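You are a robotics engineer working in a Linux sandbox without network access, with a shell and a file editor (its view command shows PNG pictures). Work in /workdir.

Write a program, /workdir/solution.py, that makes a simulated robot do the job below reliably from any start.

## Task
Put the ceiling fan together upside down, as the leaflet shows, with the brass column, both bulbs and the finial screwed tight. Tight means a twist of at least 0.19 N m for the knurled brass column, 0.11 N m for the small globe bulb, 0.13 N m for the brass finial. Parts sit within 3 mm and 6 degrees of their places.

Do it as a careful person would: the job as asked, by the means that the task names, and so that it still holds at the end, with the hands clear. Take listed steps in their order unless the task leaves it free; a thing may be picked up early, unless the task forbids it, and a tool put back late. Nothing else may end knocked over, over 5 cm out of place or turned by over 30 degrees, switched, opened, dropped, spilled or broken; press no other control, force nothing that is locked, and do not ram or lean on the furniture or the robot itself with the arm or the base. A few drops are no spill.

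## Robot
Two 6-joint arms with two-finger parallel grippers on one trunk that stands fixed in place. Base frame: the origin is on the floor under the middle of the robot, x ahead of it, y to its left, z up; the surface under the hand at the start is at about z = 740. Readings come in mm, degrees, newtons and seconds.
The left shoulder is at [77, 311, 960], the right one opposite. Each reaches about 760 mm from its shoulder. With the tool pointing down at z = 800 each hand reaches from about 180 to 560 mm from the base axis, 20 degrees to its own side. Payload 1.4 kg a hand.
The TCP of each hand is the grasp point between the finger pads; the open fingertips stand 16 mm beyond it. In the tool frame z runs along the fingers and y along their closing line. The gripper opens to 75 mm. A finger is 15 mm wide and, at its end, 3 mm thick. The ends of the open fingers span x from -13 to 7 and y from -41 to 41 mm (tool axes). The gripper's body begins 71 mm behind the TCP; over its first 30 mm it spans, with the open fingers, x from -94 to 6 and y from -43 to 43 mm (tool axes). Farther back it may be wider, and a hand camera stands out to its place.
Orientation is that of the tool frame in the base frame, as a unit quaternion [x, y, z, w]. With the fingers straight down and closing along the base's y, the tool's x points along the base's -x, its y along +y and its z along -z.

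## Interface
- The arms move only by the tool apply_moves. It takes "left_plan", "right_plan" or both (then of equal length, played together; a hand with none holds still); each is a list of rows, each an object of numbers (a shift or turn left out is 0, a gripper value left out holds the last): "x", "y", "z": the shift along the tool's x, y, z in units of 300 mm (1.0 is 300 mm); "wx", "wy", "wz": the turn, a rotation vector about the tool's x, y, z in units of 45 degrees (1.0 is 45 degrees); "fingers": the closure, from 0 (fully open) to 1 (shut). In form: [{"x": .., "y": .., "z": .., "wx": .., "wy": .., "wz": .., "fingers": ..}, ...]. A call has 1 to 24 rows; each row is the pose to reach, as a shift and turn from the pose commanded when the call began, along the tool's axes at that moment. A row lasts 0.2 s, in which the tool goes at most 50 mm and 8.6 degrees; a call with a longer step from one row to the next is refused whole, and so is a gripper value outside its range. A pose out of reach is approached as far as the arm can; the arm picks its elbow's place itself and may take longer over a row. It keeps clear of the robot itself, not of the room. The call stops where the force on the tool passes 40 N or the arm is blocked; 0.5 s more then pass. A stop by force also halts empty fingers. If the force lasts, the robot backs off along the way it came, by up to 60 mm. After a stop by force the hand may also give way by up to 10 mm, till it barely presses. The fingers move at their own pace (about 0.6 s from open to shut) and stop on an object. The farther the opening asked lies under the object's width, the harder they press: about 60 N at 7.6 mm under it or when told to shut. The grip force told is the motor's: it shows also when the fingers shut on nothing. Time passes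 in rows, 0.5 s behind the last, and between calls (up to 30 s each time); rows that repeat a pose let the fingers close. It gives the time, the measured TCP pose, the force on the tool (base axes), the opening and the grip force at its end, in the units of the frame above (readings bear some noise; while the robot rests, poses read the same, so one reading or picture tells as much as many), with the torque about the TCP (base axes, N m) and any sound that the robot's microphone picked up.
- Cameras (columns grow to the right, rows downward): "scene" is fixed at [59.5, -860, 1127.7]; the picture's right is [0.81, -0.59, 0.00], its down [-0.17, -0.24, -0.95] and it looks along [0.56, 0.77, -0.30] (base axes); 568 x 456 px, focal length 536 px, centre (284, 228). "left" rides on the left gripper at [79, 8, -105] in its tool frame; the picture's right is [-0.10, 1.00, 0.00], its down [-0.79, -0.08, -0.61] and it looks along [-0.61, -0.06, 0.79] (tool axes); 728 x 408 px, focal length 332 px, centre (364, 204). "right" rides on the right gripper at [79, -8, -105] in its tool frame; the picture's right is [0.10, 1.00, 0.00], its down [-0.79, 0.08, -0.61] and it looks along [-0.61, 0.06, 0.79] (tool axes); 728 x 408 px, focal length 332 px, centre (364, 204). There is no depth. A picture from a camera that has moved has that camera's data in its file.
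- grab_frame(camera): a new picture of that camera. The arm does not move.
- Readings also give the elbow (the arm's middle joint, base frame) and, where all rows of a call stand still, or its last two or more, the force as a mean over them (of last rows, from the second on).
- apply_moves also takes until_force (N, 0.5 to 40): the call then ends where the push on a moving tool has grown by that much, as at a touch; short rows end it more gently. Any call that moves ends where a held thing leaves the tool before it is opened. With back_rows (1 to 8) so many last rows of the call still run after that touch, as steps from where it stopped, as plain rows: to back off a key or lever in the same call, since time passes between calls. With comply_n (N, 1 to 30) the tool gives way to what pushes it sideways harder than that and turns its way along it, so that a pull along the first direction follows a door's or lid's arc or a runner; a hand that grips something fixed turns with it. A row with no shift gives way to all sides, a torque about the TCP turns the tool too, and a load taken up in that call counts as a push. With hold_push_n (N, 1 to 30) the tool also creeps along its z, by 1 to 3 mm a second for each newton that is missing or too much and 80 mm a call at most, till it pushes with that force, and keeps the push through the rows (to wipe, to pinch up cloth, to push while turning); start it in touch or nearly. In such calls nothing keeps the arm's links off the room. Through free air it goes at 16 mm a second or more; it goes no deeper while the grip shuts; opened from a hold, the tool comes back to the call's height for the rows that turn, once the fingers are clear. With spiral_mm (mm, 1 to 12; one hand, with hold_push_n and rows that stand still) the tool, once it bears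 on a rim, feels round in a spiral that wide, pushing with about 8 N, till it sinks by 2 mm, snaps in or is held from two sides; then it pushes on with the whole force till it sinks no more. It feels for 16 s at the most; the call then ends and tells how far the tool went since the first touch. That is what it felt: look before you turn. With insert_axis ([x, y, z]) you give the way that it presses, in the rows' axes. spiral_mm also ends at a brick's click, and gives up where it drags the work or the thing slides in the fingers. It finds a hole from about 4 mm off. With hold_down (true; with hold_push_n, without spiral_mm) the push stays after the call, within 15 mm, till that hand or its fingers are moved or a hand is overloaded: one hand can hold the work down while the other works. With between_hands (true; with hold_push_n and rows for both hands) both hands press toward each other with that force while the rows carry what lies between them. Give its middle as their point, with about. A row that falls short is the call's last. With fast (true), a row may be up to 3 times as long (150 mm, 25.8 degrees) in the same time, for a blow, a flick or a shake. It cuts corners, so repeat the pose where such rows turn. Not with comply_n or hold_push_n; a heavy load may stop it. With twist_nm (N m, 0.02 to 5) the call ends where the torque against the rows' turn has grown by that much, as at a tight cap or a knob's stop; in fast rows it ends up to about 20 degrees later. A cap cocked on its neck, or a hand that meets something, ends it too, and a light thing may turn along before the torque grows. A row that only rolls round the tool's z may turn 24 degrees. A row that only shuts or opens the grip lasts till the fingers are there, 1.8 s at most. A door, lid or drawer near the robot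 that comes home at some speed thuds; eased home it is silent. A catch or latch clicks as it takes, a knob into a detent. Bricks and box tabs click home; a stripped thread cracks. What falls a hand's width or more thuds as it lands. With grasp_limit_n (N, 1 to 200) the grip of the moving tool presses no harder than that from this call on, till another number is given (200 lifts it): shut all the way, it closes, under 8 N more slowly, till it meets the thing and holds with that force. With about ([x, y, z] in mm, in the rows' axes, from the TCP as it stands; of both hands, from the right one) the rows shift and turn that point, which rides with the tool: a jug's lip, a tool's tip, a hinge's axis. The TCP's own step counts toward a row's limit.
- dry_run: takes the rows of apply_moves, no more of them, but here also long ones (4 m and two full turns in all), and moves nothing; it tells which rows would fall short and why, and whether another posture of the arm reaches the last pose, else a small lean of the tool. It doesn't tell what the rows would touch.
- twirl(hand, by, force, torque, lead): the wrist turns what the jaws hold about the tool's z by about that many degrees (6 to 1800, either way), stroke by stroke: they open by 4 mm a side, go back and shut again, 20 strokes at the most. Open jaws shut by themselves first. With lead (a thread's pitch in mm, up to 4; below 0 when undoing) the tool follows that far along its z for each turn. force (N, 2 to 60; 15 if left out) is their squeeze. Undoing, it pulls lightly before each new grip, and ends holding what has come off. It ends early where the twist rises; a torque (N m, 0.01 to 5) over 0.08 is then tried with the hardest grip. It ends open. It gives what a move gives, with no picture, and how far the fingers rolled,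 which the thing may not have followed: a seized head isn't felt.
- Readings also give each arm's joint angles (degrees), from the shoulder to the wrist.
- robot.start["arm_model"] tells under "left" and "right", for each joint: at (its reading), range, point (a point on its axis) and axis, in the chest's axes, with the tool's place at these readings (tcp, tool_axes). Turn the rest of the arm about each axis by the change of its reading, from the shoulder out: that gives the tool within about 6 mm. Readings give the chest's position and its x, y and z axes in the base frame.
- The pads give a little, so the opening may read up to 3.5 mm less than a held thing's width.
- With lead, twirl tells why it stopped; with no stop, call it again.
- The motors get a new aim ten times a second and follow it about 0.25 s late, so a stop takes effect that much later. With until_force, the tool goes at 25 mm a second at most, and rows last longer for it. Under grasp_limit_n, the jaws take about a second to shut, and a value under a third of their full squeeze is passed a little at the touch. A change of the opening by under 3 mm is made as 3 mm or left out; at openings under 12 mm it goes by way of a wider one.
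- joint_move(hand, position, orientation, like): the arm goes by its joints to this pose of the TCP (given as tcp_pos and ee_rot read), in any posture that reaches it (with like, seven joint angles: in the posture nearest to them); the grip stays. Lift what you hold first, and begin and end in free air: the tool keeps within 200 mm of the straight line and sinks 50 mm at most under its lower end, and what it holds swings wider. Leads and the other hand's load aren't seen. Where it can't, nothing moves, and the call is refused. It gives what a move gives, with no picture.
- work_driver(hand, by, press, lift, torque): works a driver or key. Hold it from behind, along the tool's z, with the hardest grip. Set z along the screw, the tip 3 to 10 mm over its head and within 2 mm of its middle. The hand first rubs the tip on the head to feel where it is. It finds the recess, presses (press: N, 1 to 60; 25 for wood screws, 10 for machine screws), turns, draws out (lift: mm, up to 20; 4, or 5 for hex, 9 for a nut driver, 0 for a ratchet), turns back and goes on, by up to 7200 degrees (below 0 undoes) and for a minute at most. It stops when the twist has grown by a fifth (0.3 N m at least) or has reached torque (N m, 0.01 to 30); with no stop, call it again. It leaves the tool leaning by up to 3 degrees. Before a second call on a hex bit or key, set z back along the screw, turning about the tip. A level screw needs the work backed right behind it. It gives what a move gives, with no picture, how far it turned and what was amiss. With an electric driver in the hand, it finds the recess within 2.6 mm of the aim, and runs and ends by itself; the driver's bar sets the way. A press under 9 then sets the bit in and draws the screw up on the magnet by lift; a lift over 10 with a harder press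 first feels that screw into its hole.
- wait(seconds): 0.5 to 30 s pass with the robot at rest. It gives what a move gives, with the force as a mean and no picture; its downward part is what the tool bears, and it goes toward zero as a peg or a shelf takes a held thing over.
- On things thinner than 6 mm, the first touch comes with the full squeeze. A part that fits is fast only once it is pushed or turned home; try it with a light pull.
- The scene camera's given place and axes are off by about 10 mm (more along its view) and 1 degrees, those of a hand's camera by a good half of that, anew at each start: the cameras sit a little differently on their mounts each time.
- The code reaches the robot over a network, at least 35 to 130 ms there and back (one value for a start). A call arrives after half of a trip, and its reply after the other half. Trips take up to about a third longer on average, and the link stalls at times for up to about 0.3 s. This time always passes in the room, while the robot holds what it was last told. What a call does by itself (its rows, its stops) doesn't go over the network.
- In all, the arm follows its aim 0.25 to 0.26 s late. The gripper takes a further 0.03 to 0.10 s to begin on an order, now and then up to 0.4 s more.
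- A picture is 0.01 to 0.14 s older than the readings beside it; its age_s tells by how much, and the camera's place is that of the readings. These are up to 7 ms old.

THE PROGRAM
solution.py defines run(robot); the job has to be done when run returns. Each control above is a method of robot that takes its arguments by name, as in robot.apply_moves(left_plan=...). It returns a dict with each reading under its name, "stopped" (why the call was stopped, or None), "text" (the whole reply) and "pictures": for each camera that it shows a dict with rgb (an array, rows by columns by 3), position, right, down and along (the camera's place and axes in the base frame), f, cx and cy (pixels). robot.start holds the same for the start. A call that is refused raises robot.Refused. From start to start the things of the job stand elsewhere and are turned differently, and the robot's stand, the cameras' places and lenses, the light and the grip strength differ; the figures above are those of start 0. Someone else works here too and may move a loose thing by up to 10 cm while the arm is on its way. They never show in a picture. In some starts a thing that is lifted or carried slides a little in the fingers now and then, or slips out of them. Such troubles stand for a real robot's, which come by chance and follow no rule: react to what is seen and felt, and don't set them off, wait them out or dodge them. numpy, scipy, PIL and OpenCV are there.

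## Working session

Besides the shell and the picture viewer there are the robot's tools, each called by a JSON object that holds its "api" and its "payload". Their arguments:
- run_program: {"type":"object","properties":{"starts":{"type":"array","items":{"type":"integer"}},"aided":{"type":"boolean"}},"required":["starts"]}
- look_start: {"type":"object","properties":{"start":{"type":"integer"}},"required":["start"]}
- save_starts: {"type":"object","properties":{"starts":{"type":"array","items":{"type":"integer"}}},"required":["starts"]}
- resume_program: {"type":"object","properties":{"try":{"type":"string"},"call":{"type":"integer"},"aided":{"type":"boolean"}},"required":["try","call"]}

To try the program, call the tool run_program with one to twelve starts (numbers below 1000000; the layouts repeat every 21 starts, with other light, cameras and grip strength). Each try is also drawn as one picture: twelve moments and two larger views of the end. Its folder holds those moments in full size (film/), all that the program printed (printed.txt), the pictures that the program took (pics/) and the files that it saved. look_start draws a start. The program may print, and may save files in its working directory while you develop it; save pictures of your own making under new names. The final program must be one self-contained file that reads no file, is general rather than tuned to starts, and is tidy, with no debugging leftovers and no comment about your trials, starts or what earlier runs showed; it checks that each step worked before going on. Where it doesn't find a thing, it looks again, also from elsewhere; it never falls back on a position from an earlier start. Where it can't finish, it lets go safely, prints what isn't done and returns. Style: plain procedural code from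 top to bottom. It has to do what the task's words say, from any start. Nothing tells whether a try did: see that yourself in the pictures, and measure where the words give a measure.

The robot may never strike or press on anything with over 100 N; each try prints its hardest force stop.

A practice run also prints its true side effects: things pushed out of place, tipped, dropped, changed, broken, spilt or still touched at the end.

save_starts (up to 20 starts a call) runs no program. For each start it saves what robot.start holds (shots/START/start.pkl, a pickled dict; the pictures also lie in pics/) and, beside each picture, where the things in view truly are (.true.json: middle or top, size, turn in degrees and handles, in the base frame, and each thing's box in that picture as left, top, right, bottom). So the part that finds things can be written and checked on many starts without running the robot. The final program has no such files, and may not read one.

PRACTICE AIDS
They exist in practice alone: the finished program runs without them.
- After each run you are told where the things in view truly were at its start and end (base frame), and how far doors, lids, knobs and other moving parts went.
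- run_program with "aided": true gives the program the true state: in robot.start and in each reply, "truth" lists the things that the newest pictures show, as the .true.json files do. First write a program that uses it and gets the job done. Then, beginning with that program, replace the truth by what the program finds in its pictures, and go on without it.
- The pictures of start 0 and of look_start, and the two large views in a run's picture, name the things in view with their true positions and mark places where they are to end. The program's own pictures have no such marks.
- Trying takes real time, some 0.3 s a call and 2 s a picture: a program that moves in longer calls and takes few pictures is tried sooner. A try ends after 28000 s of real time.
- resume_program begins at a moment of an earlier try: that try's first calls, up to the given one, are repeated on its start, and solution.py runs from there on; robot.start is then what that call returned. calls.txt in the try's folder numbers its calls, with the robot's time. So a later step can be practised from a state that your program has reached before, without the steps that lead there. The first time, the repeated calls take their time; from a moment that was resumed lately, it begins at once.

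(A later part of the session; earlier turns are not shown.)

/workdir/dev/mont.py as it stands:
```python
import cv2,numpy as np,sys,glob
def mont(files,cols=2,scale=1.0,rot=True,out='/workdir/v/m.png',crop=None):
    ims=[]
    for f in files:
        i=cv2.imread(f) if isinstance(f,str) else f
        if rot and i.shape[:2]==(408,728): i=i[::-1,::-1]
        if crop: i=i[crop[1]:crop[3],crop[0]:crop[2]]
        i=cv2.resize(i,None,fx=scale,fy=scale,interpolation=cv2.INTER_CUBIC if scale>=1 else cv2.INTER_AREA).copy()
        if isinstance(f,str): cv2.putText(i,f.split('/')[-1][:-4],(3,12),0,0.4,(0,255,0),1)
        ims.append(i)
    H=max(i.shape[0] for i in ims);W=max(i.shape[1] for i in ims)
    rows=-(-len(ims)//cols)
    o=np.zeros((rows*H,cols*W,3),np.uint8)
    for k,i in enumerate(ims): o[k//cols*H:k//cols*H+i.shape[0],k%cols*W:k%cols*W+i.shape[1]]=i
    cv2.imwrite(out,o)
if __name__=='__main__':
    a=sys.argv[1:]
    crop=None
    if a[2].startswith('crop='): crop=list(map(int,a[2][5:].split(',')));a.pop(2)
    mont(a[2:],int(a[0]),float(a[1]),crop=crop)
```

```bash
cd /workdir && cat src/a_geom.py src/b_shapes.py src/d_edges.py
```

```text
import cv2
import numpy as np
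from scipy.spatial import ConvexHull
from scipy.spatial.transform import Rotation

X, Y, Z = np.eye(3)


# ---------------------------------------------------------------- geometry
# Poses are 4 x 4 matrices; lengths are in mm and angles in degrees.

def unit(v):
    v = np.asarray(v, float)
    return v / np.maximum(np.linalg.norm(v, axis=-1, keepdims=True), 1e-9)


def shift(x, y=None, z=None):
    pose = np.eye(4)
    pose[:3, 3] = x if y is None else (x, y, z)
    return pose


def turn(vector, about=None):
    """The rotation by a rotation vector, about the origin or a given point."""
    pose = np.eye(4)
    pose[:3, :3] = cv2.Rodrigues(np.radians(np.asarray(vector, float)))[0]
    if about is not None:
        pose[:3, 3] = about - pose[:3, :3] @ about
    return pose


def turn_of(pose):
    return np.degrees(Rotation.from_matrix(pose[:3, :3]).as_rotvec())


def nudge(six):
    """A shift and a turn as one pose."""
    pose = turn(six[3:6])
    pose[:3, 3] = six[:3]
    return pose


def six_of(pose):
    return np.r_[pose[:3, 3], turn_of(pose)]


def inv(pose):
    out = np.eye(4)
    out[:3, :3] = pose[:3, :3].T
    out[:3, 3] = -pose[:3, :3].T @ pose[:3, 3]
    return out


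def apply(pose, points):
    return np.asarray(points, float) @ pose[:3, :3].T + pose[:3, 3]


def heading(v):
    return np.degrees(np.arctan2(v[1], v[0]))


def toward(angle):
    return np.array([np.cos(np.radians(angle)), np.sin(np.radians(angle)), 0.0])


def wrap(angle, period=360.0):
    return (angle + period / 2) % period - period / 2


def angle_between(a, b):
    return np.degrees(np.arccos(np.clip(unit(a) @ unit(b), -1, 1)))


def tool_pose(point, yaw, pitch):
    """Fingers down at pitch 0, and level toward yaw at pitch 90."""
    return shift(point) @ turn(Z * yaw) @ turn(Y * (180 - pitch))


# ---------------------------------------------------------------- shapes
# A shape lists what a camera can see of a part: points on its sharp edges
# (place, tangent, both faces' normals, spacing, tone), points on the outline
# of its round bodies, and convex solids that hide what lies behind them.
# The tone is -1 for a body darker than its surroundings, else 0.

def edge_points(a, b, normal_1, normal_2, step, tone):
    length = np.linalg.norm(b - a)
    count = max(1, int(length / step + 0.37))
    along = ((np.arange(count) + 0.5) / count)[:, None]
    rest = np.r_[unit(b - a), normal_1, normal_2, length / count, tone]
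    return np.hstack([a + along * (b - a), np.tile(rest, (count, 1))])


def hull_planes(points):
    planes = ConvexHull(points).equations
    return planes[np.sort(np.unique(planes.round(4) + 0.0, axis=0, return_index=True)[1])]


def prism(bottom, top, step=3.0, tone=0, solid=True, sides=True):
    """A body between two polygons, both listed anticlockwise from above."""
    bottom, top = np.asarray(bottom, float), np.asarray(top, float)
    up = unit(np.cross(top - top.mean(0), np.roll(top, -1, 0) - top).sum(0))
    walls = unit(np.cross(np.roll(bottom, -1, 0) - bottom, top - bottom))
    edges = []
    for i, wall in enumerate(walls):
        k = (i + 1) % len(walls)
        edges.append(edge_points(top[i], top[k], wall, up, step, tone))
        edges.append(edge_points(bottom[i], bottom[k], wall, -up, step, tone))
        if sides:
            edges.append(edge_points(bottom[i], top[i], wall, walls[i - 1], step, tone))
    return dict(edges=np.vstack(edges), rounds=[], solids=[np.vstack([bottom, top])] if solid else [])


def rectangle(x0, x1, half_y, z):
    return np.array([[x0, -half_y, z], [x1, -half_y, z], [x1, half_y, z], [x0, half_y, z]], float)


def block(x0, x1, half_y, z0, z1, **options):
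    return prism(rectangle(x0, x1, half_y, z0), rectangle(x0, x1, half_y, z1), **options)


def outline(corners, facing=Z, step=2.5):
    """A closed line on a face, such as the mouth of a hole."""
    pairs = zip(corners, np.roll(corners, -1, 0))
    return dict(edges=np.vstack([edge_points(a, b, facing, facing, step, 0) for a, b in pairs]), rounds=[], solids=[])


def circle(radius, z, normal_1=(0, 1), normal_2=None, step=2.5, tone=0):
    """A round edge; its faces' normals are given as (outward, upward)."""
    count = 4 * max(3, int(1.57 * radius / step + 0.37))
    out = np.array([toward(a) for a in np.arange(count) * 360 / count])
    normals = [out * n[0] + Z * n[1] for n in (normal_1, normal_1 if normal_2 is None else normal_2)]
    rest = np.tile([2 * np.pi * radius / count, tone], (count, 1))
    return dict(edges=np.hstack([out * radius + Z * z, np.cross(Z, out), *normals, rest]), rounds=[], solids=[])


def lathe(profile, sharp=(), step=2.5, tone=0, solid=True):
    """A convex round body from (radius, z) pairs, upward; sharp lists the pairs that are edges."""
    profile = np.asarray(profile, float)
    runs = np.diff(profile, axis=0)
    normals = np.vstack([[0, -1], unit(runs[:, ::-1] * [1, -1]), [0, 1]])
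    rows = []
    for start, run, normal in zip(profile, runs, normals[1:]):
        length = np.linalg.norm(run)
        count = max(1, int(length / step + 0.37))
        rows += [np.r_[start + run * (k + 0.5) / count, normal, length / count, tone] for k in range(count)]
    ring = np.array([toward(a) for a in range(0, 360, 24)])
    corners = np.vstack([ring * max(r, 0.1) + Z * z for r, z in profile])
    body = dict(edges=np.zeros((0, 14)), rounds=[(np.eye(4), np.array(rows))], solids=[corners] if solid else [])
    return join(body, *[circle(*profile[i], normals[i], normals[i + 1], step, tone) for i in sharp])


def cylinder(radius, z0, z1, **options):
    return lathe([(radius, z0), (radius, z1)], sharp=(0, 1), **options)


def moved(shape, pose):
    edges = shape["edges"].copy()
    edges[:, :12] = (edges[:, :12].reshape(-1, 3) @ pose[:3, :3].T).reshape(-1, 12)
    edges[:, :3] += pose[:3, 3]
    return dict(edges=edges, rounds=[(pose @ at, rows) for at, rows in shape["rounds"]],
                solids=[apply(pose, corners) for corners in shape["solids"]])


def join(*shapes):
    return dict(edges=np.vstack([s["edges"] for s in shapes]), rounds=sum((s["rounds"] for s in shapes), []),
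                solids=sum((s["solids"] for s in shapes), []))


def contour(shape, eye):
    """Points, tangents, outward normals, spacings and tones of the shape's lines, and which ones face the eye."""
    edges = shape["edges"]
    sight = unit(eye - edges[:, :3])
    facing_1, facing_2 = (sight * edges[:, 6:9]).sum(1), (sight * edges[:, 9:12]).sum(1)
    rim = np.minimum(facing_1, facing_2) < 0
    rows = [np.c_[edges[:, :6], edges[:, 6:9] + edges[:, 9:12], edges[:, 12], edges[:, 13] * rim]]
    shown = [np.maximum(facing_1, facing_2) > 0.06]
    for at, profile in shape["rounds"]:
        local = apply(inv(at), eye)
        radius, z, outward, upward = profile[:, :4].T
        cosine = (radius - upward * (local[2] - z) / np.maximum(outward, 1e-3)) / max(np.hypot(*local[:2]), 1e-3)
        for side in (-1, 1):
            angle = np.arctan2(local[1], local[0]) + side * np.arccos(np.clip(cosine, -1, 1))
            out = np.c_[np.cos(angle), np.sin(angle), 0 * angle]
            points = apply(at, out * radius[:, None] + Z * z[:, None])
            normals = (out * outward[:, None] + Z * upward[:, None]) @ at[:3, :3].T
            rows.append(np.c_[points, unit(np.cross(normals, eye - points)), normals, profile[:, 4:]])
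            shown.append(np.abs(cosine) < 1)
    return np.vstack(rows), np.concatenate(shown)


def hidden(points, eye, shape, margin=-0.4):
    """Which points lie behind the shape's solids, grown by a margin; all in the shape's frame."""
    if "planes" not in shape:
        shape["planes"] = [(hull_planes(c), c.mean(0), np.linalg.norm(c - c.mean(0), axis=1).max())
                           for c in shape["solids"]]
    behind = np.zeros(len(points), bool)
    rays = eye - points
    ways = unit(rays)
    for planes, middle, radius in shape["planes"]:
        offset = middle - eye
        near = np.flatnonzero((offset @ offset - (ways @ offset) ** 2 < (radius + 3) ** 2) & ~behind)
        if len(near):
            depth = margin - points[near] @ planes[:, :3].T - planes[:, 3]
            rate = rays[near] @ planes[:, :3].T
            reach = depth / np.where(np.abs(rate) < 1e-9, 1e-9, rate)
            enter = np.where(rate < 0, reach, 0).max(1)
            leave = np.where(rate >= 0, reach, 1).min(1)
            behind[near] = np.maximum(enter, 0) < np.minimum(leave, 1)
    return behind


# ---------------------------------------------------------------- fitting shapes to pictures
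# A view is a picture with a list of (shape, pose in the camera's frame, used);
# shapes that are not used only hide others.

def prepare(picture):
    """Adds what the edge search needs to a camera's picture."""
    smooth = cv2.GaussianBlur(picture["rgb"].astype(np.float32), (0, 0), 0.7)
    light = smooth.mean(2)
    channels = np.dstack([light, smooth[..., 0] - smooth[..., 1], smooth[..., 1] - smooth[..., 2]])
    slopes = [cv2.Sobel(channels, cv2.CV_32F, *d, scale=0.125) for d in ((1, 0), (0, 1))]
    given = np.eye(4)
    given[:3] = np.c_[picture["right"], picture["down"], picture["along"], picture["position"]]
    given[:3, :3] = Rotation.from_matrix(given[:3, :3]).as_matrix()
    return dict(rgb=smooth, light=light, slopes=slopes, given=given, f=picture["f"],
                centre=np.array([picture["cx"], picture["cy"]]) - 0.5)


def project(picture, points):
    return points[..., :2] / np.maximum(points[..., 2:], 1.0) * picture["f"] + picture["centre"]


def inside(picture, pixels, border=3):
    height, width = picture["light"].shape
    return ((pixels > border) & (pixels < [width - 1 - border, height - 1 - border])).all(-1)


def sample(image, pixels):
    pixels = pixels.astype(np.float32)
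    return cv2.remap(image, pixels[..., 0], pixels[..., 1], cv2.INTER_LINEAR, borderMode=cv2.BORDER_REPLICATE)


def visible_lines(picture, items, index):
    """The points on the lines of one item that the picture can show."""
    shape, pose, _ = items[index]
    rows, shown = contour(shape, inv(pose)[:3, 3])
    points = apply(pose, rows[:, :3])
    pixels = project(picture, points)
    keep = np.flatnonzero(shown & (points[:, 2] > 25) & inside(picture, pixels))
    for k, (other, other_pose, _) in enumerate(items):
        back = inv(other_pose)
        margin = -0.4 if k == index else other.get("margin", -0.4)
        keep = keep[~hidden(apply(back, points[keep]), back[:3, 3], other, margin)]
    rows, points, pixels = rows[keep], points[keep], pixels[keep]
    along = project(picture, points + 0.1 * rows[:, 3:6] @ pose[:3, :3].T) - pixels
    outward = project(picture, points + 0.1 * rows[:, 6:9] @ pose[:3, :3].T) - pixels
    normals = unit(along[:, ::-1] * [1, -1])
    normals *= np.where((normals * outward).sum(1) < 0, -1, 1)[:, None]
    weights = np.minimum(1, 10 * np.linalg.norm(along, axis=1) * rows[:, 9] / 4)
    return dict(index=keep, points=rows[:, :3], pixels=pixels, normals=normals, weights=weights, tones=rows[:, 10])


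def edge_strength(picture, pixels, normals, tones):
    """The contrast across the lines at an array of pixels per line point, and how much it is like such an edge."""
    slope_x, slope_y = (sample(s, pixels) for s in picture["slopes"])
    across = slope_x * normals[:, None, :1] + slope_y * normals[:, None, 1:]
    contrast = np.sqrt((across ** 2).sum(2))
    aligned = contrast ** 2 / ((slope_x ** 2 + slope_y ** 2).sum(2) + 0.3)
    floor = 1.5 + 0.025 * sample(picture["light"], pixels)
    likeness = contrast ** 2 / (contrast ** 2 + floor ** 2) * aligned ** 4
    return contrast, np.where(across[..., 0] * tones[:, None] > 0, 0.15, 1.0) * likeness


def edge_candidates(picture, lines, reach):
    """Offsets along each normal at which the contrast peaks, with their likeness."""
    steps = np.arange(-reach - 1, reach + 1.1, 1.0)
    pixels = lines["pixels"][:, None] + steps[:, None] * lines["normals"][:, None]
    contrast, likeness = edge_strength(picture, pixels, lines["normals"], lines["tones"])
    before, here, after = contrast[:, :-2], contrast[:, 1:-1], contrast[:, 2:]
    peak = (here > before) & (here >= after)
    offsets = steps[1:-1] + peak * 0.5 * (before - after) / np.minimum(before - 2 * here + after, -1e-6)
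    return offsets, peak * likeness[:, 1:-1] * np.sqrt(here / (here.max(1, keepdims=True) + 1e-6))


def fit(views_at, spread, widths=(4, 2, 1.2, 0.8), start=None):
    """Finds the parameters, with a prior of this spread about zero, at which views_at(parameters) matches best.

    Returns them with their covariance and, per view and item, the length of line seen and the share of it matched.
    """
    spread = np.asarray(spread, float)
    x = np.zeros(len(spread)) if start is None else np.array(start, float)
    normal, matches = np.diag(spread ** -2.0), {}
    for width in widths:
        views = views_at(x)
        probes = [views_at(x + 0.01 * step) for step in np.eye(len(x))]
        groups, matches = [], {}
        for v, (picture, items) in enumerate(views):
            for i in [i for i, item in enumerate(items) if item[2]]:
                lines = visible_lines(picture, items, i)
                matches[v, i] = (0.0, 0.0)
                if len(lines["points"]):
                    rates = [(project(picture, apply(p[v][1][i][1], lines["points"])) - lines["pixels"]) for p in probes]
                    rates = np.array([(r * lines["normals"]).sum(1) for r in rates]).T * 100
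                    groups.append(((v, i), rates, lines["weights"] * items[i][2],
                                   *edge_candidates(picture, lines, int(2.5 * width + 1.5))))
        step = np.zeros(len(x))
        for _ in range(5):
            normal, pull = np.diag(spread ** -2.0), -x / spread ** 2
            for key, rates, weights, offsets, likeness in groups:
                share = likeness * np.exp(-0.5 * ((offsets - (rates @ step)[:, None]) / width) ** 2)
                total = share.sum(1)
                aim = (share * offsets).sum(1) / (total + 1e-9)
                trust = weights * total / (total + 0.2) / (1 + width ** 2)
                normal = normal + rates.T @ (rates * trust[:, None])
                pull = pull + rates.T @ (aim * trust)
                matches[key] = (weights.sum(), (weights * np.minimum(total, 1)).sum() / weights.sum())
            step = np.linalg.solve(normal, pull)
        x = x + step
    return x, np.linalg.inv(normal), matches


def best_slide(picture, items, reach):
    """The turn of the camera that best lays the used items' lines on the picture, by a search over pixel shifts."""
    every = [visible_lines(picture, items, i) for i, item in enumerate(items) if item[2]]
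    pixels, normals, tones, weights = (np.concatenate([l[k] for l in every])
                                       for k in ("pixels", "normals", "tones", "weights"))
    if len(pixels) < 10:
        return np.eye(4)
    some = slice(None, None, 1 + len(pixels) // 300)
    steps = np.arange(-reach, reach + 0.1, 1.5)
    slides = np.stack(np.meshgrid(steps, steps), -1).reshape(-1, 2)
    rays = np.c_[(pixels[some] - picture["centre"]) / picture["f"], np.ones(len(pixels[some]))]
    turns = np.c_[-slides[:, 1], slides[:, 0], 0 * slides[:, 0]] / picture["f"]
    slid = project(picture, 1000 * (rays[:, None] + np.cross(turns[None], rays[:, None])))
    score = weights[some] @ edge_strength(picture, slid, normals[some], tones[some])[1]
    score = cv2.GaussianBlur(score.reshape(len(steps), -1).astype(np.float32), (0, 0), 0.8)
    return turn(np.degrees(turns[score.argmax()]))
```

```bash
cd /workdir && cat dev/lib.py dev/arm0.py dev/models0.py dev/util.py dev/kin.py
```

```text
import glob,json,pickle,sys,os,time
for _f in sorted(glob.glob('/workdir/src/*.py')): exec(compile(open(_f).read(),_f,'exec'))
np.set_printoptions(precision=2,suppress=True,linewidth=200)
from mont import mont
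def loadpic(path):
    j=json.load(open(path[:-4]+'.json')); j['rgb']=cv2.imread(path)[...,::-1]
    p=prepare(j); p['path']=path; p['raw']=j['rgb']; return p
def draw(pic,items,s=2,crop=None,rot=True):
    im=cv2.resize(np.ascontiguousarray(pic['raw'][...,::-1]),None,fx=s,fy=s,interpolation=cv2.INTER_CUBIC)
    for i,it in enumerate(items):
        l=visible_lines(pic,items,i)
        for p in l['pixels']:
            cv2.circle(im,tuple(int(v) for v in ((p+0.5)*s-0.5)*16),14 if s>1 else 4,(0,255,0) if it[2] else (255,128,0),-1,cv2.LINE_AA,4)
    if rot and pic['raw'].shape[0]==408: im=im[::-1,::-1]
    if crop: im=im[int(crop[1]*s):int(crop[3]*s),int(crop[0]*s):int(crop[2]*s)]
    return np.ascontiguousarray(im)
def readlog(d):
    f=open(d+'/log.pkl','rb');o=[]
    while True:
        try:o.append(pickle.load(f))
        except Exception: return o
def shot_truth(k):
    T={}
    for c in ('scene','left','right'):
        for t in json.load(open(f'/workdir/shots/{k}/pics/000_{c}.true.json'))['things']:
            if all(u['centre']!=t['centre'] for u in T.setdefault(t['name'],[])): T[t['name']].append(t)
    return T
def plot(panels,cols=3,W=420,H=300,out='/workdir/v/m.png'):
    """panels: list of (title,[(x,y,bgr,line)])"""
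    ims=[]
    for title,series in panels:
        im=np.full((H,W,3),255,np.uint8);xs=np.concatenate([s[0] for s in series]);ys=np.concatenate([s[1] for s in series])
        lo=np.array([xs.min(),ys.min()]);hi=np.array([xs.max(),ys.max()]);sp=(hi-lo)+1e-9;lo=lo-.05*sp;sp=sp*1.1
        f=lambda x,y:(int((x-lo[0])/sp[0]*(W-1)),int(H-1-(y-lo[1])/sp[1]*(H-1)))
        for a in (0,1):
            st=10**np.floor(np.log10(sp[a]/3));st*=1 if sp[a]/st<9 else 2 if sp[a]/st<18 else 5
            for v in np.arange(np.ceil(lo[a]/st),(lo[a]+sp[a])/st)*st:
                p=f(v,v);c=(150,)*3 if abs(v)<1e-9 else (225,)*3
                cv2.line(im,(p[0],0) if a==0 else (0,p[1]),(p[0],H) if a==0 else (W,p[1]),c);cv2.putText(im,'%g'%round(v,6),(p[0]+2,H-3) if a==0 else (2,p[1]-2),0,.35,(0,0,0))
        for x,y,c,line in series:
            P=[f(a,b) for a,b in zip(x,y)]
            for p in P: cv2.circle(im,p,2,c,-1)
            if line: cv2.polylines(im,[np.array(P)],False,c)
        cv2.putText(im,title,(40,14),0,.5,(0,0,0));cv2.rectangle(im,(0,0),(W-1,H-1),(0,0,0));ims.append(im)
    mont(ims,cols,1,out=out)
COL=[(0,0,255),(255,0,0),(0,160,0),(0,0,0),(200,0,200),(0,160,200)]
"""Simple arm layer for experiments."""
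from lib import *
import kin
from util import Log
BASE={'left':np.array([60,300,0.]),'right':np.array([60,-300,0.])}
DEAD=np.array([.5,1.0,1.0,1.1,.8,.6])
def pose_of(r,h):
    T=shift(np.array(r[h+'_tcp_pos']));T[:3,:3]=Rotation.from_quat(r[h+'_ee_rot']).as_matrix();return T
class Arms:
    def __init__(s,robot):
        s.r=Log(robot); s.last=robot.start; s.m={h:kin.load(robot.start,h) for h in BASE}
        s.cmd={h:pose_of(robot.start,h) for h in BASE}
    def pose(s,h): return pose_of(s.last,h)
    def q(s,h): return np.array(s.last[h+'_joint angles'])[kin.IDX]
    def FK(s,h,q):
        p,R=kin.fk(s.m[h],q);T=shift(p);T[:3,:3]=R;return T
    def IK(s,h,T,q0=None): return kin.ik(s.m[h],T[:3,3],T[:3,:3],s.q(h) if q0 is None else q0)
    def jm(s,h,T,wait=0.6):
        s.last=s.r.joint_move(hand=h,position=list(map(float,T[:3,3])),orientation=list(map(float,Rotation.from_matrix(T[:3,:3]).as_quat())))
        s.cmd[h]=T.copy()
        if wait: s.wait(wait)
    def wait(s,t=0.5): s.last=s.r.wait(seconds=t)
    def rows(s,h,Ts,fingers=None):
        out=[]
        for T in Ts:
            d=six_of(inv(s.cmd[h])@T)/[300,300,300,45,45,45]
            row=dict(zip(('x','y','z','wx','wy','wz'),map(float,d)))
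            if fingers is not None: row['fingers']=float(fingers)
            out.append(row)
        return out
    def play(s,h,Ts,fingers=None,**k):
        for i in range(0,len(Ts),24):
            s.last=s.r.apply_moves(**{h+'_plan':s.rows(h,Ts[i:i+24],fingers)},**k); s.cmd[h]=Ts[i:i+24][-1].copy()
            if s.last['stopped']: print('STOPPED',s.last['stopped']); break
        return s.last
    def path(s,A,B,mm=25,deg=7):
        d=B[:3,3]-A[:3,3]; w=turn_of(B@inv(A)); n=int(max(np.linalg.norm(d)/mm,np.linalg.norm(w)/deg))+1
        out=[]
        for u in np.arange(1,n+1)/n:
            T=turn(w*u)@A;T[:3,3]=A[:3,3]+d*u;out.append(T)
        return out
    def line(s,h,B,mm=25,fingers=None,hold=1,**k):
        return s.play(h,s.path(s.cmd[h],B,mm)+[B]*hold,fingers,**k)
    def go(s,h,B,mm=25,bias=0,hold=1,**k):
        """line with friction feed-forward"""
        q=s.q(h); Ts=[]; sg=np.zeros(6); prev=s.cmd[h]
        for T in s.path(s.pose(h),B,mm):
            q2,e=s.IK(h,T,q); sg=np.clip(sg+(q2-q)/0.15,-1,1); q=q2
            C=s.FK(h,q+sg*DEAD+bias); Ts+=s.path(prev,C,48,8.4); prev=C
        return s.play(h,Ts+[Ts[-1]]*hold,**k)
    def grip(s,h,opening,**k):
        return s.play(h,[s.cmd[h]]*1,fingers=1-opening/75,**k)
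    def pic(s,c): return s.r.grab_frame(camera=c)['pictures'][c]
    def say(s,h,tag,B=None):
        l=s.last; print(tag,'t',l['t'],'p',np.array(l[h+'_tcp_pos']),'' if B is None else six_of(s.pose(h)@inv(B)@shift(B[:3,3]))-np.r_[B[:3,3],0,0,0],'F',l.get(h+'_mean force',l[h+'_contact_force']),l[h+'_torque'],'o',l[h+'_opening'],l[h+'_grasp_force'],'lag',(s.IK(h,s.cmd[h])[0]-s.q(h)).round(1),flush=True)
def truths(start):
    T={}
    for t in start['truth']: T.setdefault(t['name'],[]).append(np.array(t['centre']))
    return T
def radial(h,p,pitch,dyaw=0): return tool_pose(p,heading(np.array(p)-BASE[h])+dyaw,pitch)
def look_pose(target,dist,yaw,pitch,off=22):
    T=tool_pose([0,0,0],yaw,pitch);R=T[:3,:3]
    T[:3,3]=np.array(target)-R@np.array([-np.sin(np.radians(off)),0,np.cos(np.radians(off))])*dist-R@np.array([79,0,-105.]);return T
from lib import *
G=dict(plate_r=66,plate_z=62,band_r=86,band0=29,band1=38,base_r=58,collar_r=18,collar_z=98,sock_in=36,sock_out=62,sock_w=11,sock_z=84,mouth_l=10,mouth_w=8,hole_l=8,hole_w=6,
 sp_w=5.5,sp_z=155,sp_top=158,stud_r=4,
 cov_r=64,cov_e=1.5,cov_r1=24,cov_z1=16,cov_hr=23,cov_hole=8.7,
 pan_r=84,pan_ri=81,pan_rz=10,pan_r0=83,pan_f=3,hub_w=16,hub_z=26,hub_hole=6,ls_x=50,ls_r=10,ls_z=26,ls_ri=7.5,
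 col_r=11.7,col_z=60,rod_r=3,
 wash_hole=4.3,
 knob_r=16,knob_z=90,knob_hole=4,sh0=78,sh1=78,sh2=74,sh3=65,sh4=50,sh5=30,
 st_x=-200,st_l=13,st_w=11,st_z=24,b1x=-40,b1y=-165,b2x=-30,b2y=-235,b_w=13,b_z=14,b_r=6,
 bar0=-10,bar1=120,bar_w=8,bar_z=14,bl0=66,bl1=257,blw0=35,blw1=45,blr0=12,blr1=30,blt=4.5,blp=0.0,blz=0.5,stud_z=169,col_top=101,cov_top=34,sh_top=104,wash_r=17,wash_z=9,fin_r=12,globe_r=16,hub_l=16,
 fin_z1=16,fin_z2=22,fin_r2=4,fin_hole=4.3,
 cap_r=5.5,cap_z=11,globe_z=38,neck_r=7.5,neck_z=18)
def build(G):
    g=type('g',(),G); S={}
    xm=(g.sock_in+g.sock_out)/2
    sock=join(block(g.sock_in,g.sock_out,g.sock_w,g.plate_z,g.sock_z,tone=-1),outline(rectangle(xm-g.hole_l,xm+g.hole_l,g.hole_w,g.sock_z-2)+0,Z) if 0 else outline(rectangle(xm-g.mouth_l,xm+g.mouth_l,g.mouth_w,g.sock_z)))
    body=lathe([(g.base_r,0),(g.band_r,g.band0),(g.band_r,g.band1),(g.plate_r,g.plate_z)],step=6);body['rounds']=[]
    S['motor']=join(body,circle(g.band_r,g.band0,(1,0),step=6),circle(g.band_r,g.band1,(1,0),step=6),circle(g.plate_r,g.plate_z,step=5),circle(g.base_r,0,(1,0),step=6),
      cylinder(g.collar_r,g.plate_z,g.collar_z),*[moved(sock,turn(Z*a)) for a in (45,135,225,315)],block(-g.sp_w,g.sp_w,g.sp_w,g.collar_z,g.sp_z,tone=-1),lathe([(g.stud_r,g.sp_top),(g.stud_r,g.stud_z)],sharp=(1,)))
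    S['cover']=join(lathe([(g.cov_r,0),(g.cov_r,g.cov_e),(g.cov_r1,g.cov_z1)],step=4),circle(g.cov_r,g.cov_e,step=5),cylinder(g.cov_hr,g.cov_z1,g.cov_top),circle(g.cov_hole,g.cov_top))
    ls=join(cylinder(g.ls_r,g.pan_f,g.ls_z,tone=-1),circle(g.ls_ri,g.ls_z))
    S['pan']=join(circle(g.pan_r,g.pan_rz,(1,0),(0,1),step=5),circle(g.pan_r0,0,(1,0),step=5),block(-g.hub_l,g.hub_l,g.hub_w,g.pan_f,g.hub_z),outline(rectangle(-g.hub_hole,g.hub_hole,g.hub_hole,g.hub_z)),moved(ls,shift(g.ls_x,0,0)),moved(ls,shift(-g.ls_x,0,0)))
    S['column']=join(cylinder(g.col_r,0,g.col_z),lathe([(g.rod_r,g.col_z),(g.rod_r,g.col_top)],sharp=(1,)))
    S['washer']=join(cylinder(g.wash_r,0,g.wash_z,tone=-1),circle(g.wash_hole,g.wash_z))
    S['shade']=join(lathe([(g.sh0,0),(g.sh1,25),(g.sh2,45),(g.sh3,63),(g.sh4,78),(g.sh5,87),(g.knob_r,g.knob_z)],sharp=(0,),step=5),cylinder(g.knob_r,g.knob_z,g.sh_top),circle(g.knob_hole,g.sh_top))
    st=block(-g.st_l,g.st_l,g.st_w,0,g.st_z); bl=join(block(-g.b_w,g.b_w,g.b_w,0,g.b_z),circle(g.b_r,g.b_z))
    S['board']=join(block(-245,245,520,-9,0,step=12),*[moved(st,shift(g.st_x,y,0)) for y in (-450,-325,325,450)],moved(bl,shift(g.b1x,g.b1y,0)),moved(bl,shift(g.b2x,g.b2y,0)))
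    S['finial']=join(lathe([(g.fin_r,0),(g.fin_r,g.fin_z1),(g.fin_r2,g.fin_z2)],sharp=(0,)),circle(g.fin_hole,0,(0,-1)))
    S['bulb']=join(lathe([(g.cap_r,1),(g.cap_r,g.cap_z)]),lathe([(g.neck_r,g.neck_z)]+[(g.globe_r*np.cos(a),g.globe_z+g.globe_r*np.sin(a)) for a in np.radians(np.arange(-30,91,10))]))
    half=[(g.bl0+g.blr0-g.blr0*np.cos(a),-(g.blw0-g.blr0+g.blr0*np.sin(a))) for a in np.radians([0,30,60,90])]+[(g.bl1-g.blr1+g.blr1*np.sin(a),-(g.blw1-g.blr1+g.blr1*np.cos(a))) for a in np.radians([0,22,45,68,90])]
    poly=np.array(half+[(x,-y) for x,y in half[::-1]]); poly=np.c_[poly,0*poly[:,0]]
    blade=moved(prism(poly-Z*g.blt,poly,step=5,sides=False),shift(0,0,g.blz)@turn(X*g.blp))
    S['paddle']=join(block(g.bar0,g.bar1,g.bar_w,0,g.bar_z),blade)
    return S
import numpy as np, pickle, time, sys
from kin import *
np.set_printoptions(precision=2,suppress=True,linewidth=200)
class Log:
    """Wraps the robot and records calls and replies."""
    def __init__(s,robot):
        s.r=robot; s.start=robot.start; s.Refused=robot.Refused; s.f=open('log.pkl','wb'); s.n=0
        pickle.dump(('start',{},s.strip(robot.start)),s.f)
    def strip(s,r):
        r=dict(r); r['pictures']={c:{k:v for k,v in p.items() if k!='rgb'} for c,p in r.get('pictures',{}).items()}
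        return r
    def __getattr__(s,name):
        def call(**k):
            s.n+=1
            try: r=getattr(s.r,name)(**k)
            except s.Refused as e:
                pickle.dump((name,k,{'refused':str(e)}),s.f); s.f.flush(); raise
            pickle.dump((name,k,s.strip(r)),s.f); s.f.flush()
            return r
        return call
def readlog(d):
    f=open(d+'/log.pkl','rb');o=[]
    while True:
        try:o.append(pickle.load(f))
        except EOFError: return o
import numpy as np, pickle
from scipy.spatial.transform import Rotation as Rot
def rv(v):
    v=np.asarray(v,float); a=np.linalg.norm(v)
    if a<1e-12: return np.eye(3)
    k=v/a; K=np.array([[0,-k[2],k[1]],[k[2],0,-k[0]],[-k[1],k[0],0]])
    return np.eye(3)+np.sin(a)*K+(1-np.cos(a))*K@K
IDX=[0,1,3,4,5,6]
def load(start,h):
    m=start['arm_model'][h]
    c=np.array(start['chest position']); A=np.array(start['chest axes']).T
    ax=np.array(m['axis'])[IDX]@A.T; ax/=np.linalg.norm(ax,axis=1)[:,None]
    return dict(at=np.array(m['at'])[IDX],rng=np.array(m['range'])[IDX],pt=np.array(m['point'])[IDX]@A.T+c,ax=ax,tcp=A@np.array(m['tcp'])+c,R=Rot.from_matrix(A@np.array(m['tool_axes']).T).as_matrix())
def fk(m,q,full=False):
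    R=np.eye(3);t=np.zeros(3);P=[];AX=[]
    for i in range(6):
        P.append(R@m['pt'][i]+t);AX.append(R@m['ax'][i])
        Ri=rv(m['ax'][i]*np.radians(q[i]-m['at'][i]))
        t=t+R@(m['pt'][i]-Ri@m['pt'][i]);R=R@Ri
    if full: return R@m['tcp']+t,R@m['R'],np.array(P),np.array(AX)
    return R@m['tcp']+t,R@m['R']
def ik(m,p,R,q0=None,it=60):
    q=np.array(m['at'] if q0 is None else q0,float)
    for i in range(it):
        pp,RR,P,AX=fk(m,q,True)
        e=np.r_[p-pp,200*Rot.from_matrix(R@RR.T).as_rotvec()]
        if np.linalg.norm(e)<0.05: break
        J=np.vstack([np.cross(AX,pp-P).T,200*AX.T])
        dq=np.degrees(np.linalg.solve(J.T@J+30*np.eye(6),J.T@e))
        dq*=min(1,20/np.abs(dq).max())
        q=np.clip(q+dq,m['rng'][:,0],m['rng'][:,1])
    return q,np.linalg.norm(e)
def tool(yaw=0,pitch=0):
    return (Rot.from_euler('z', yaw, degrees=True) * Rot.from_euler('y', -pitch, degrees=True) * Rot.from_quat([0,1,0,0])).as_matrix()
if __name__=='__main__':
    np.set_printoptions(precision=1,suppress=True,linewidth=200)
    s=pickle.load(open('shots/0/start.pkl','rb'))
    for h in ('left','right'):
        m=load(s,h)
        print(h,fk(m,m['at']),s[h+'_tcp_pos'])
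        print(fk(m,[0,0,90,0,90,0],True))
    m=load(s,'right')
    for pitch in (0,10,20,30,45,60,90):
      print('pitch',pitch)
      for z in (760,800,850,900,950,1000,1050,1100):
        ok=[r for r in range(60,950,10) if ik(m,np.array([60+r,-300,z]),tool(0,pitch),[0,20,90,60,90,0])[1]<0.5]
        print('  ',z,(min(ok),max(ok)) if ok else None)
```

```bash
cd /workdir && cat dev/mont.py dev/t8.py dev/fing.py dev/fing2.py dev/fing3.py solution.py; ls shots/0 shots/0/pics; cat shots/0/pics/000_scene.true.json | head -c 2500
```

```text
import cv2,numpy as np,sys,glob
def mont(files,cols=2,scale=1.0,rot=True,out='/workdir/v/m.png',crop=None):
    ims=[]
    for f in files:
        i=cv2.imread(f) if isinstance(f,str) else f
        if rot and i.shape[:2]==(408,728): i=i[::-1,::-1]
        if crop: i=i[crop[1]:crop[3],crop[0]:crop[2]]
        i=cv2.resize(i,None,fx=scale,fy=scale,interpolation=cv2.INTER_CUBIC if scale>=1 else cv2.INTER_AREA).copy()
        if isinstance(f,str): cv2.putText(i,f.split('/')[-1][:-4],(3,12),0,0.4,(0,255,0),1)
        ims.append(i)
    H=max(i.shape[0] for i in ims);W=max(i.shape[1] for i in ims)
    rows=-(-len(ims)//cols)
    o=np.zeros((rows*H,cols*W,3),np.uint8)
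    for k,i in enumerate(ims): o[k//cols*H:k//cols*H+i.shape[0],k%cols*W:k%cols*W+i.shape[1]]=i
    cv2.imwrite(out,o)
if __name__=='__main__':
    a=sys.argv[1:]
    crop=None
    if a[2].startswith('crop='): crop=list(map(int,a[2][5:].split(',')));a.pop(2)
    mont(a[2:],int(a[0]),float(a[1]),crop=crop)
from arm0 import *
def replay(run):
    log=readlog('/workdir/runs/'+run); m={h:kin.load(log[0][2],h) for h in BASE}; cmd={h:None for h in BASE}; out=[]
    for i,(n,k,r) in enumerate(log):
        if 'refused' in r: continue
        if n=='joint_move':
            T=shift(np.array(k['position']));T[:3,:3]=Rotation.from_quat(k['orientation']).as_matrix();cmd[k['hand']]=T;hs=[k['hand']]
        elif n=='apply_moves':
            hs=[h for h in BASE if h+'_plan' in k]
            for h in hs:
                w=k[h+'_plan'][-1]
                if cmd[h] is not None: cmd[h]=cmd[h]@nudge(np.array([w.get(a,0) for a in ('x','y','z','wx','wy','wz')])*[300,300,300,45,45,45])
        elif n!='wait': continue
        for h in hs:
            if cmd[h] is None: continue
            q=np.array(r[h+'_joint angles'])[kin.IDX];qa,e=kin.ik(m[h],cmd[h][:3,3],cmd[h][:3,:3],q);p,R,P,AX=kin.fk(m[h],q,True)
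            F=np.array(r[h+'_contact_force']);tau=np.cross(AX,p-P)@F/1000+AX@np.array(r[h+'_torque'])
            out.append((n,h,q,qa-q,-tau,r[h+'_opening'],e))
    return out
if __name__=='__main__':
  pan=[('J%d tau vs lag'%(j+1),[]) for j in range(6)]
  for run,c in zip(('008_start0','009_start7','006_start1','007_start9'),COL):
    o=[d for d in replay(run) if d[0]!='joint_move' and d[6]<.5];L=np.array([d[3] for d in o]);T=np.array([d[4] for d in o])
    for j in range(6): pan[j][1].append((L[:,j],T[:,j],c,c==COL[0]))
  plot(pan)
from lib import *
def mount0(h):
    s=1 if h=='left' else -1
    T=np.eye(4);T[:3]=np.c_[[-.1*s,1,0],[-.79,-.08*s,-.61],[-.61,-.06*s,.79],[79,8*s,-105]];T[:3,:3]=Rotation.from_matrix(T[:3,:3]).as_matrix();return T
ref=loadpic('../runs/009_start7/pics/005_left.png')
def ray(u,v,M):
    px=np.array([727-(90+(u+.5)/2.6-.5),407-((v+.5)/2.6-.5)]);return M[:3,3],M[:3,:3]@np.r_[(px-ref['centre'])/ref['f'],1]
def hit(u,v,M,axis,val):
    o,d=ray(u,v,M);return o+d*(val-o[axis])/d[axis]
M=mount0('left')
# shift the mount so that the tips land where they should
from scipy.optimize import least_squares
def res(t):
    M2=shift(t)@M
    return np.r_[hit(506,653,M2,2,16)[:2]-[5,39],hit(954,613,M2,2,16)[:2]-[5,-39]]
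t=least_squares(res,np.zeros(3)).x;print(t);M=shift(t)@M
lines=[ # side, points (u,v,axis,value), listed with the dark side on the right when going along (in the rotated view)
 (1,[(500,653,0,5),(425,560,0,5),(205,388,0,3),(175,355,0,3),(112,262,0,5),(77,203,0,5)]),
 (1,[(468,248,1,37.5),(514,590,1,37.5),(512,650,1,37.5),(500,653,0,5)]),
 (1,[(690,234,0,5),(468,247,0,5)]),
 (1,[(729,125,1,17),(729,205,0,5)]),
 (-1,[(1148,8,2,-55),(1340,212,0,5),(1300,276,0,5),(1037,515,0,5),(962,613,0,5),(946,611,1,-37.5),(932,555,1,-37.5),(940,120,1,-37.5)]),
 (0,[(940,120,0,4),(730,127,0,4)]),
]
V=[];SEG=[]
for side,pts in lines:
    P=[hit(u,v,M,a,val)-Y*37.5*side for u,v,a,val in pts];print(side,np.array(P).round(1).tolist())
    for i in range(len(P)-1): SEG.append((len(V)+i,len(V)+i+1,side))
    V+=P
pickle.dump((np.array(V),SEG),open('fing0.pkl','wb'))
from lib import *
from fing import mount0
V,SEG=pickle.load(open('fing0.pkl','rb'))
V[12]=[5,-35.5,-74]; V0=V.copy()
def edge_maps(p,slack):
    sx,sy=p['slopes']; xx,xy,yy=(sx*sx).sum(2),(sx*sy).sum(2),(sy*sy).sum(2); floor=(1.5+0.025*p['light'])**2; out=[]
    k=cv2.getStructuringElement(cv2.MORPH_ELLIPSE,(2*slack+1,)*2)
    for a in np.radians(np.arange(0,360,15)):
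        c,s=np.cos(a),np.sin(a);c2=xx*c*c+2*xy*c*s+yy*s*s
        l=c2/(c2+9*floor)*(c2/(xx+yy+.3))**4*(sx[...,0]*c+sy[...,0]*s>0)
        out.append(cv2.GaussianBlur(cv2.dilate(l.astype(np.float32),k),(0,0),slack*.7))
    return np.array(out)
def pts(V,h,o):
    P=[];T=[];I=[]
    for a,b,side in SEG:
        n=NS[a]; u=((np.arange(n)+.5)/n)[:,None]
        P.append(V[a]+(V[b]-V[a])*u+Y*side*o/2);T.append(np.tile(unit(V[b]-V[a]),(n,1)));I.append(np.c_[np.full(n,a),np.full(n,b),u])
    s=np.array([1,1 if h=='left' else -1,1]);return np.vstack(P)*s,np.vstack(T)*s,np.vstack(I)
NS={a:max(1,int(np.linalg.norm(V[b]-V[a])/2.5)) for a,b,s in SEG}
def geo(p,M,P,T,h):
    C=inv(M);Q=apply(C,P);px=project(p,Q);al=project(p,Q+.1*T@C[:3,:3].T)-px
    n=unit(al[:,::-1]*[1,-1])*(1 if h=='left' else -1)
    return px,n
rng=np.random.default_rng(0)
def coarse(p,h,o):
    M=mount0(h);P,T,_=pts(V,h,o);sig=np.array([6,6,6,.6,.6,.6]);x=np.zeros(6)
    for slack,sc in ((5,1),(3,.3),(2,.12)):
        mp=edge_maps(p,slack);px,n=geo(p,M@nudge(x),P,T,h);b=np.round(np.degrees(np.arctan2(n[:,1],n[:,0]))/15).astype(int)%24
        xs=x+rng.normal(size=(4000,6))*sig*sc;Q=apply(inv(M),P)
        Qs=Q[None]-xs[:,None,:3];Qs=Qs-np.cross(np.radians(xs[:,None,3:]),Qs);q=np.round(project(p,Qs)).astype(int)
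        s=(mp[b[None],q[...,1].clip(0,407),q[...,0].clip(0,727)]*inside(p,q)).mean(1);x=xs[np.argsort(-s)[:5]].mean(0) if slack<5 else xs[s.argmax()]
    return M@nudge(x),s.max()
if __name__=='__main__':
    pics=[]
    for k in range(40):
        for h in ('left','right'):
            p=loadpic(f'../shots/{k}/pics/000_{h}.png');M,s=coarse(p,h,75);pics.append(dict(path=p['path'],h=h,o=75,key=(k,h),M=M,s=s))
    print(np.array([q['s'] for q in pics]));print(np.array([six_of(inv(mount0(q['h']))@q['M']) for q in pics]).std(0))
    pickle.dump(pics,open('fing1.pkl','wb'))
    ims=[]
    for q in pics[:6]:
        p=loadpic(q['path']);P,T,_=pts(V,q['h'],75);px,n=geo(p,q['M'],P,T,q['h']);im=np.ascontiguousarray(p['raw'][...,::-1])
        for a,b in zip(px,n): cv2.line(im,tuple(a.round().astype(int)),tuple((a+4*b).round().astype(int)),(0,255,0),1)
        ims.append(im)
    mont(ims,2,1,crop=(0,0,728,300))
from fing2 import *
import fing2
SEG[:]=[s for s in SEG if s[0]!=12]
pics=pickle.load(open('fing1.pkl','rb'))
MO={q['key']:q['M'] for q in pics}
for h,ns in (('left',(5,9,12,16)),('right',(33,37,40,43))):
    for n,o in zip(ns,(75,55,35,18)): pics.append(dict(path=f'../runs/009_start7/pics/{n:03d}_{h}.png',h=h,o=o,key=(7,h),w=4))
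log=readlog('../runs/009_start7')
print([r[h+'_opening'] for h,a in (('left',(3,6,9,12)),('right',(26,29,32,35))) for r in [log[i][2] for i in a] if h+'_opening' in r])
keys=list(MO);nv=V.size
for width in (5,3,2,1.3,1,.8):
    groups=[]
    for q in pics:
        p=loadpic(q['path']);h=q['h'];M=MO[q['key']];P,T,I=pts(V,h,q['o']);px,n=geo(p,M,P,T,h)
        ok=inside(p,px)
        if q['o']<70: ok&=~((P[:,2]<-35)&(np.abs(P[:,1])<q['o']/2+3))&(I[:,0]!=22)
        P,px,n,I=P[ok],px[ok],n[ok],I[ok];J=np.zeros((len(P),nv+6))
        f=lambda M,P:((project(p,apply(inv(M),P))-px)*n).sum(1)*100
        for a in range(3):
            d=f(M,P+.01*np.eye(3)[a]*(-1 if a==1 and h=='right' else 1))
            J[np.arange(len(P)),I[:,0].astype(int)*3+a]=d*(1-I[:,2]);J[np.arange(len(P)),I[:,1].astype(int)*3+a]=d*I[:,2]
        for a in range(6): J[:,nv+a]=f(M@nudge(.01*np.eye(6)[a]),P)
        groups.append((np.r_[np.arange(nv),nv+6*keys.index(q['key'])+np.arange(6)],J,q.get('w',1),I,*edge_candidates(p,dict(pixels=px,normals=n,tones=-np.ones(len(P))),int(2.5*width+1.5))))
    N=nv+6*len(keys);sig=np.r_[np.full(nv,3.),np.tile([4,4,8,.6,.6,.6],len(keys))]
    x0=np.r_[np.zeros(nv),np.concatenate([six_of(inv(mount0(k[1]))@MO[k]) for k in keys])];step=np.zeros(N)
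    for it in range(5):
        A=np.diag(sig**-2.);b=-x0/sig**2;sc=np.zeros((30,2))
        for cols,J,w,I,off,lk in groups:
            sh=lk*np.exp(-.5*((off-(J@step[cols])[:,None])/width)**2);tot=sh.sum(1);aim=(sh*off).sum(1)/(tot+1e-9);tr=w*tot/(tot+.2)/(1+width**2)
            A[np.ix_(cols,cols)]+=J.T@(J*tr[:,None]);b[cols]+=J.T@(aim*tr);np.add.at(sc,I[:,0].astype(int),np.c_[np.minimum(tot,1),tot*0+1])
        step=np.linalg.solve(A,b)
    V+=step[:nv].reshape(-1,3)
    for i,k in enumerate(keys): MO[k]=MO[k]@nudge(step[nv+6*i:][:6])
    print(width,(sc[:,0]/(sc[:,1]+1e-9))[:23])
E=np.array([six_of(inv(mount0(k[1]))@MO[k]) for k in keys]);print(E.mean(0),E.std(0),E[:4],E[14:16],E[18:20],np.abs(E).max(0));print(V.round(1).tolist())
pickle.dump((V,SEG,MO),open('fing3.pkl','wb'))
ims=[]
for q in pics[:2]+pics[-7:-5]+pics[-3:-1]:
    p=loadpic(q['path']);P,T,_=pts(V,q['h'],q['o']);px,n=geo(p,MO[q['key']],P,T,q['h']);im=np.ascontiguousarray(p['raw'][...,::-1])
    for a,b in zip(px,n): cv2.circle(im,tuple((a*16).round().astype(int)),12,(0,255,0),-1,cv2.LINE_AA,4)
    ims.append(im)
mont(ims,2,1.1,crop=(0,0,728,280))
import sys
sys.path.insert(0,'/workdir/dev')
from arm0 import *
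def run(robot):
    A=Arms(robot); T=truths(robot.start)
    def jm(h,P,w=0.6):
        try: A.jm(h,P,w); return True
        except robot.Refused as e: print('refused',str(e)[:100]); return False
    def home(h): jm(h,tool_pose([330,BASE[h][1],1000],0,10))
    def weigh(h,tag):
        A.line(h,shift(0,0,30)@A.cmd[h]);A.wait(1);f1=A.last[h+'_contact_force'];A.line(h,shift(0,0,-30)@A.cmd[h]);A.wait(1);print(tag,f1,A.last[h+'_contact_force'],A.last[h+'_torque'],A.last[h+'_opening'])
    for h in BASE:
        jm(h,tool_pose([400,BASE[h][1]*.6,900],0,0))
        for o in (75,55,35,18,0):
            A.grip(h,o);A.wait();A.pic(h)
        A.grip(h,75); weigh(h,'empty'); home(h)
    # look at the right hand
    C=np.array([380,-70,960.])
    jm('left',look_pose(C+[0,0,50],260,-80,65))
    for yaw in (0,45,90,135,-45,-80):
        if jm('right',tool_pose(C,yaw,0)): A.pic('left')
    home('right')
    # paddle
    h='right';p=[t for t in T['fan paddle'] if t[1]<0][0]
    G=tool_pose([p[0]-124+60,p[1],784],0,0)
    A.jm(h,shift(0,0,60)@G);A.grip(h,40);A.go(h,G);A.pic(h);A.grip(h,0);A.say(h,'grip');A.pic(h)
    A.line(h,shift(0,0,100)@A.cmd[h],mm=10);A.pic(h);weigh(h,'paddle')
    jm(h,tool_pose([430,-100,950],0,0));A.pic(h)
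    for yaw,pitch,d in ((-80,70,200),(-70,85,170),(-40,80,200)):
        if jm('left',look_pose([370,-100,935],d,yaw,pitch)): A.pic('left')
    home('left')
    jm(h,shift(0,0,60)@G);A.pic(h);A.go(h,shift(0,0,3)@G,mm=8);A.grip(h,75);A.line(h,shift(0,0,100)@A.cmd[h]);A.pic(h);home(h)
    h='left'
    for name,dz,pitch,yaw in (('knurled brass column',-10,40,None),('hub cover',10,25,None),('lamp pan',12,48,0)):
        p=T[name][0]+[0,0,dz];G=radial(h,p,pitch) if yaw is None else tool_pose(p,yaw,pitch)
        if not jm(h,shift(0,0,80)@G@shift(0,0,-20)): continue
        A.grip(h,50 if 'pan' in name else 75);A.go(h,G);A.say(h,name,G);A.pic(h);A.grip(h,0);A.pic(h);A.line(h,shift(0,0,120)@A.cmd[h],mm=10);A.pic(h);weigh(h,name)
        S=tool_pose([430,70,1000],-45,pitch+30)
        jm(h,S);A.pic(h)
        for yaw,pt,d in ((60,80,200),(90,85,200)):
            if jm('right',look_pose([430,70,980],d,yaw,pt)): A.pic('right')
        home('right');jm(h,shift(0,0,80)@G);A.go(h,shift(0,0,1)@G,mm=8);A.grip(h,75);A.line(h,shift(0,0,100)@A.cmd[h]);home(h)
    h='right';G=radial(h,T['amber lamp shade'][0]+[0,0,47],62)
    jm(h,shift(0,0,60)@G@shift(0,0,-20));A.go(h,G);A.say(h,'shade',G);A.pic(h);A.grip(h,0);A.pic(h);A.line(h,shift(-30,0,120)@A.cmd[h],mm=10);A.pic(h);weigh(h,'shade')
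    jm(h,tool_pose([430,-70,1090],45,90));A.pic(h)
    for yaw,pt,d in ((-60,90,250),(-70,105,220)):
        if jm('left',look_pose([430,-70,1020],d,yaw,pt)): A.pic('left')
shots/0:
pics
start.pkl

shots/0/pics:
000_left.json
000_left.png
000_left.true.json
000_right.json
000_right.png
000_right.true.json
000_scene.json
000_scene.png
000_scene.true.json
{"time_s": 0.0, "things": [{"name": "ceiling fan motor", "centre": [565.0, 0.0, 835.0], "size": [172.0, 172.0, 172.0], "yaw": -90.0, "tilt": 0, "foot_top_z": [749.0, 921.0], "box": [197, 182, 287, 283]}, {"name": "fan paddle", "centre": [498.0, 521.0, 754.0], "size": [267.0, 89.0, 36.0], "yaw": -35.0, "tilt": 11, "foot_top_z": [724.0, 785.0], "box": [65, 208, 169, 222]}, {"name": "fan paddle", "centre": [507.0, 325.0, 764.0], "size": [267.0, 89.0, 36.0], "yaw": 0.0, "tilt": 3, "foot_top_z": [739.0, 788.0], "box": [90, 215, 203, 239]}, {"name": "fan paddle", "centre": [507.0, -325.0, 764.0], "size": [267.0, 89.0, 36.0], "yaw": 0.0, "tilt": 3, "foot_top_z": [739.0, 788.0], "box": [243, 302, 405, 363]}, {"name": "fan paddle", "centre": [507.0, -450.0, 764.0], "size": [267.0, 89.0, 36.0], "yaw": 0.0, "tilt": 3, "foot_top_z": [739.0, 788.0], "box": [303, 333, 478, 413]}, {"name": "hub cover", "centre": [565.0, 185.0, 766.0], "size": [136.0, 136.0, 34.0], "yaw": -90.0, "tilt": 0, "foot_top_z": [749.0, 783.0], "box": [168, 227, 206, 256]}, {"name": "lamp pan", "centre": [740.0, 390.0, 762.0], "size": [168.0, 168.0, 26.0], "yaw": -90.0, "tilt": 0, "foot_top_z": [749.0, 775.0], "box": [191, 200, 254, 222]}, {"name": "amber lamp shade", "centre": [763.0, -429.0, 801.0], "size": [156.0, 152.0, 104.0], "yaw": -96.0, "tilt": 0, "foot_top_z": [749.0, 853.0], "box": [447, 255, 561, 349]}, {"name": "thick black washer", "centre": [336.0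, 172.0, 752.0], "size": [34.0, 34.0, 9.0], "yaw": 125.0, "tilt": 29, "foot_top_z": [737.0, 767.0], "box": [88, 261, 106, 276]}, {"name": "knurled brass column", "centre": [395.0, 45.0, 799.0], "size": [24.0, 24.0, 101.0], "yaw": -90.0, "tilt": 0, "foot_top_z": [749.0, 850.0], "box": [141, 230, 157, 285]}, {"name": "small globe bulb", "centre": [469.0, -172.0, 761.0], "size": [32.0, 32.0, 54.0], "yaw": -84.0, "tilt": 74, "foot_top_z": [736.0, 786.0], "box": [236, 293, 256, 321]}, {"name": "small globe bulb", "centre": [719.0, -62.0, 761.0], "size": [32.0, 32.0, 54.0], "yaw": -24.0, "tilt": 74, "foot_top_z": [736.0, 786.0], "box": [311, 246, 338, 263]}, {"name": "brass finial", "centre": [355.0, -89.0, 761.0], "size": [24.0, 24.0, 29.0], "yaw": -170.0, "tilt": 90, "foot_top_z": [744.0, 778.0], "box": [147, 298, 166, 315]}, {"name": "tan felt board", "centre": [585.0, 0.0, 756.0], "size": [1040.0, 490.0, 33.0], "yaw": -90.0, "tilt": 0, "foot_top_z": [740.0, 773.0], "box": [55, 199, 568, 456]}]}
```

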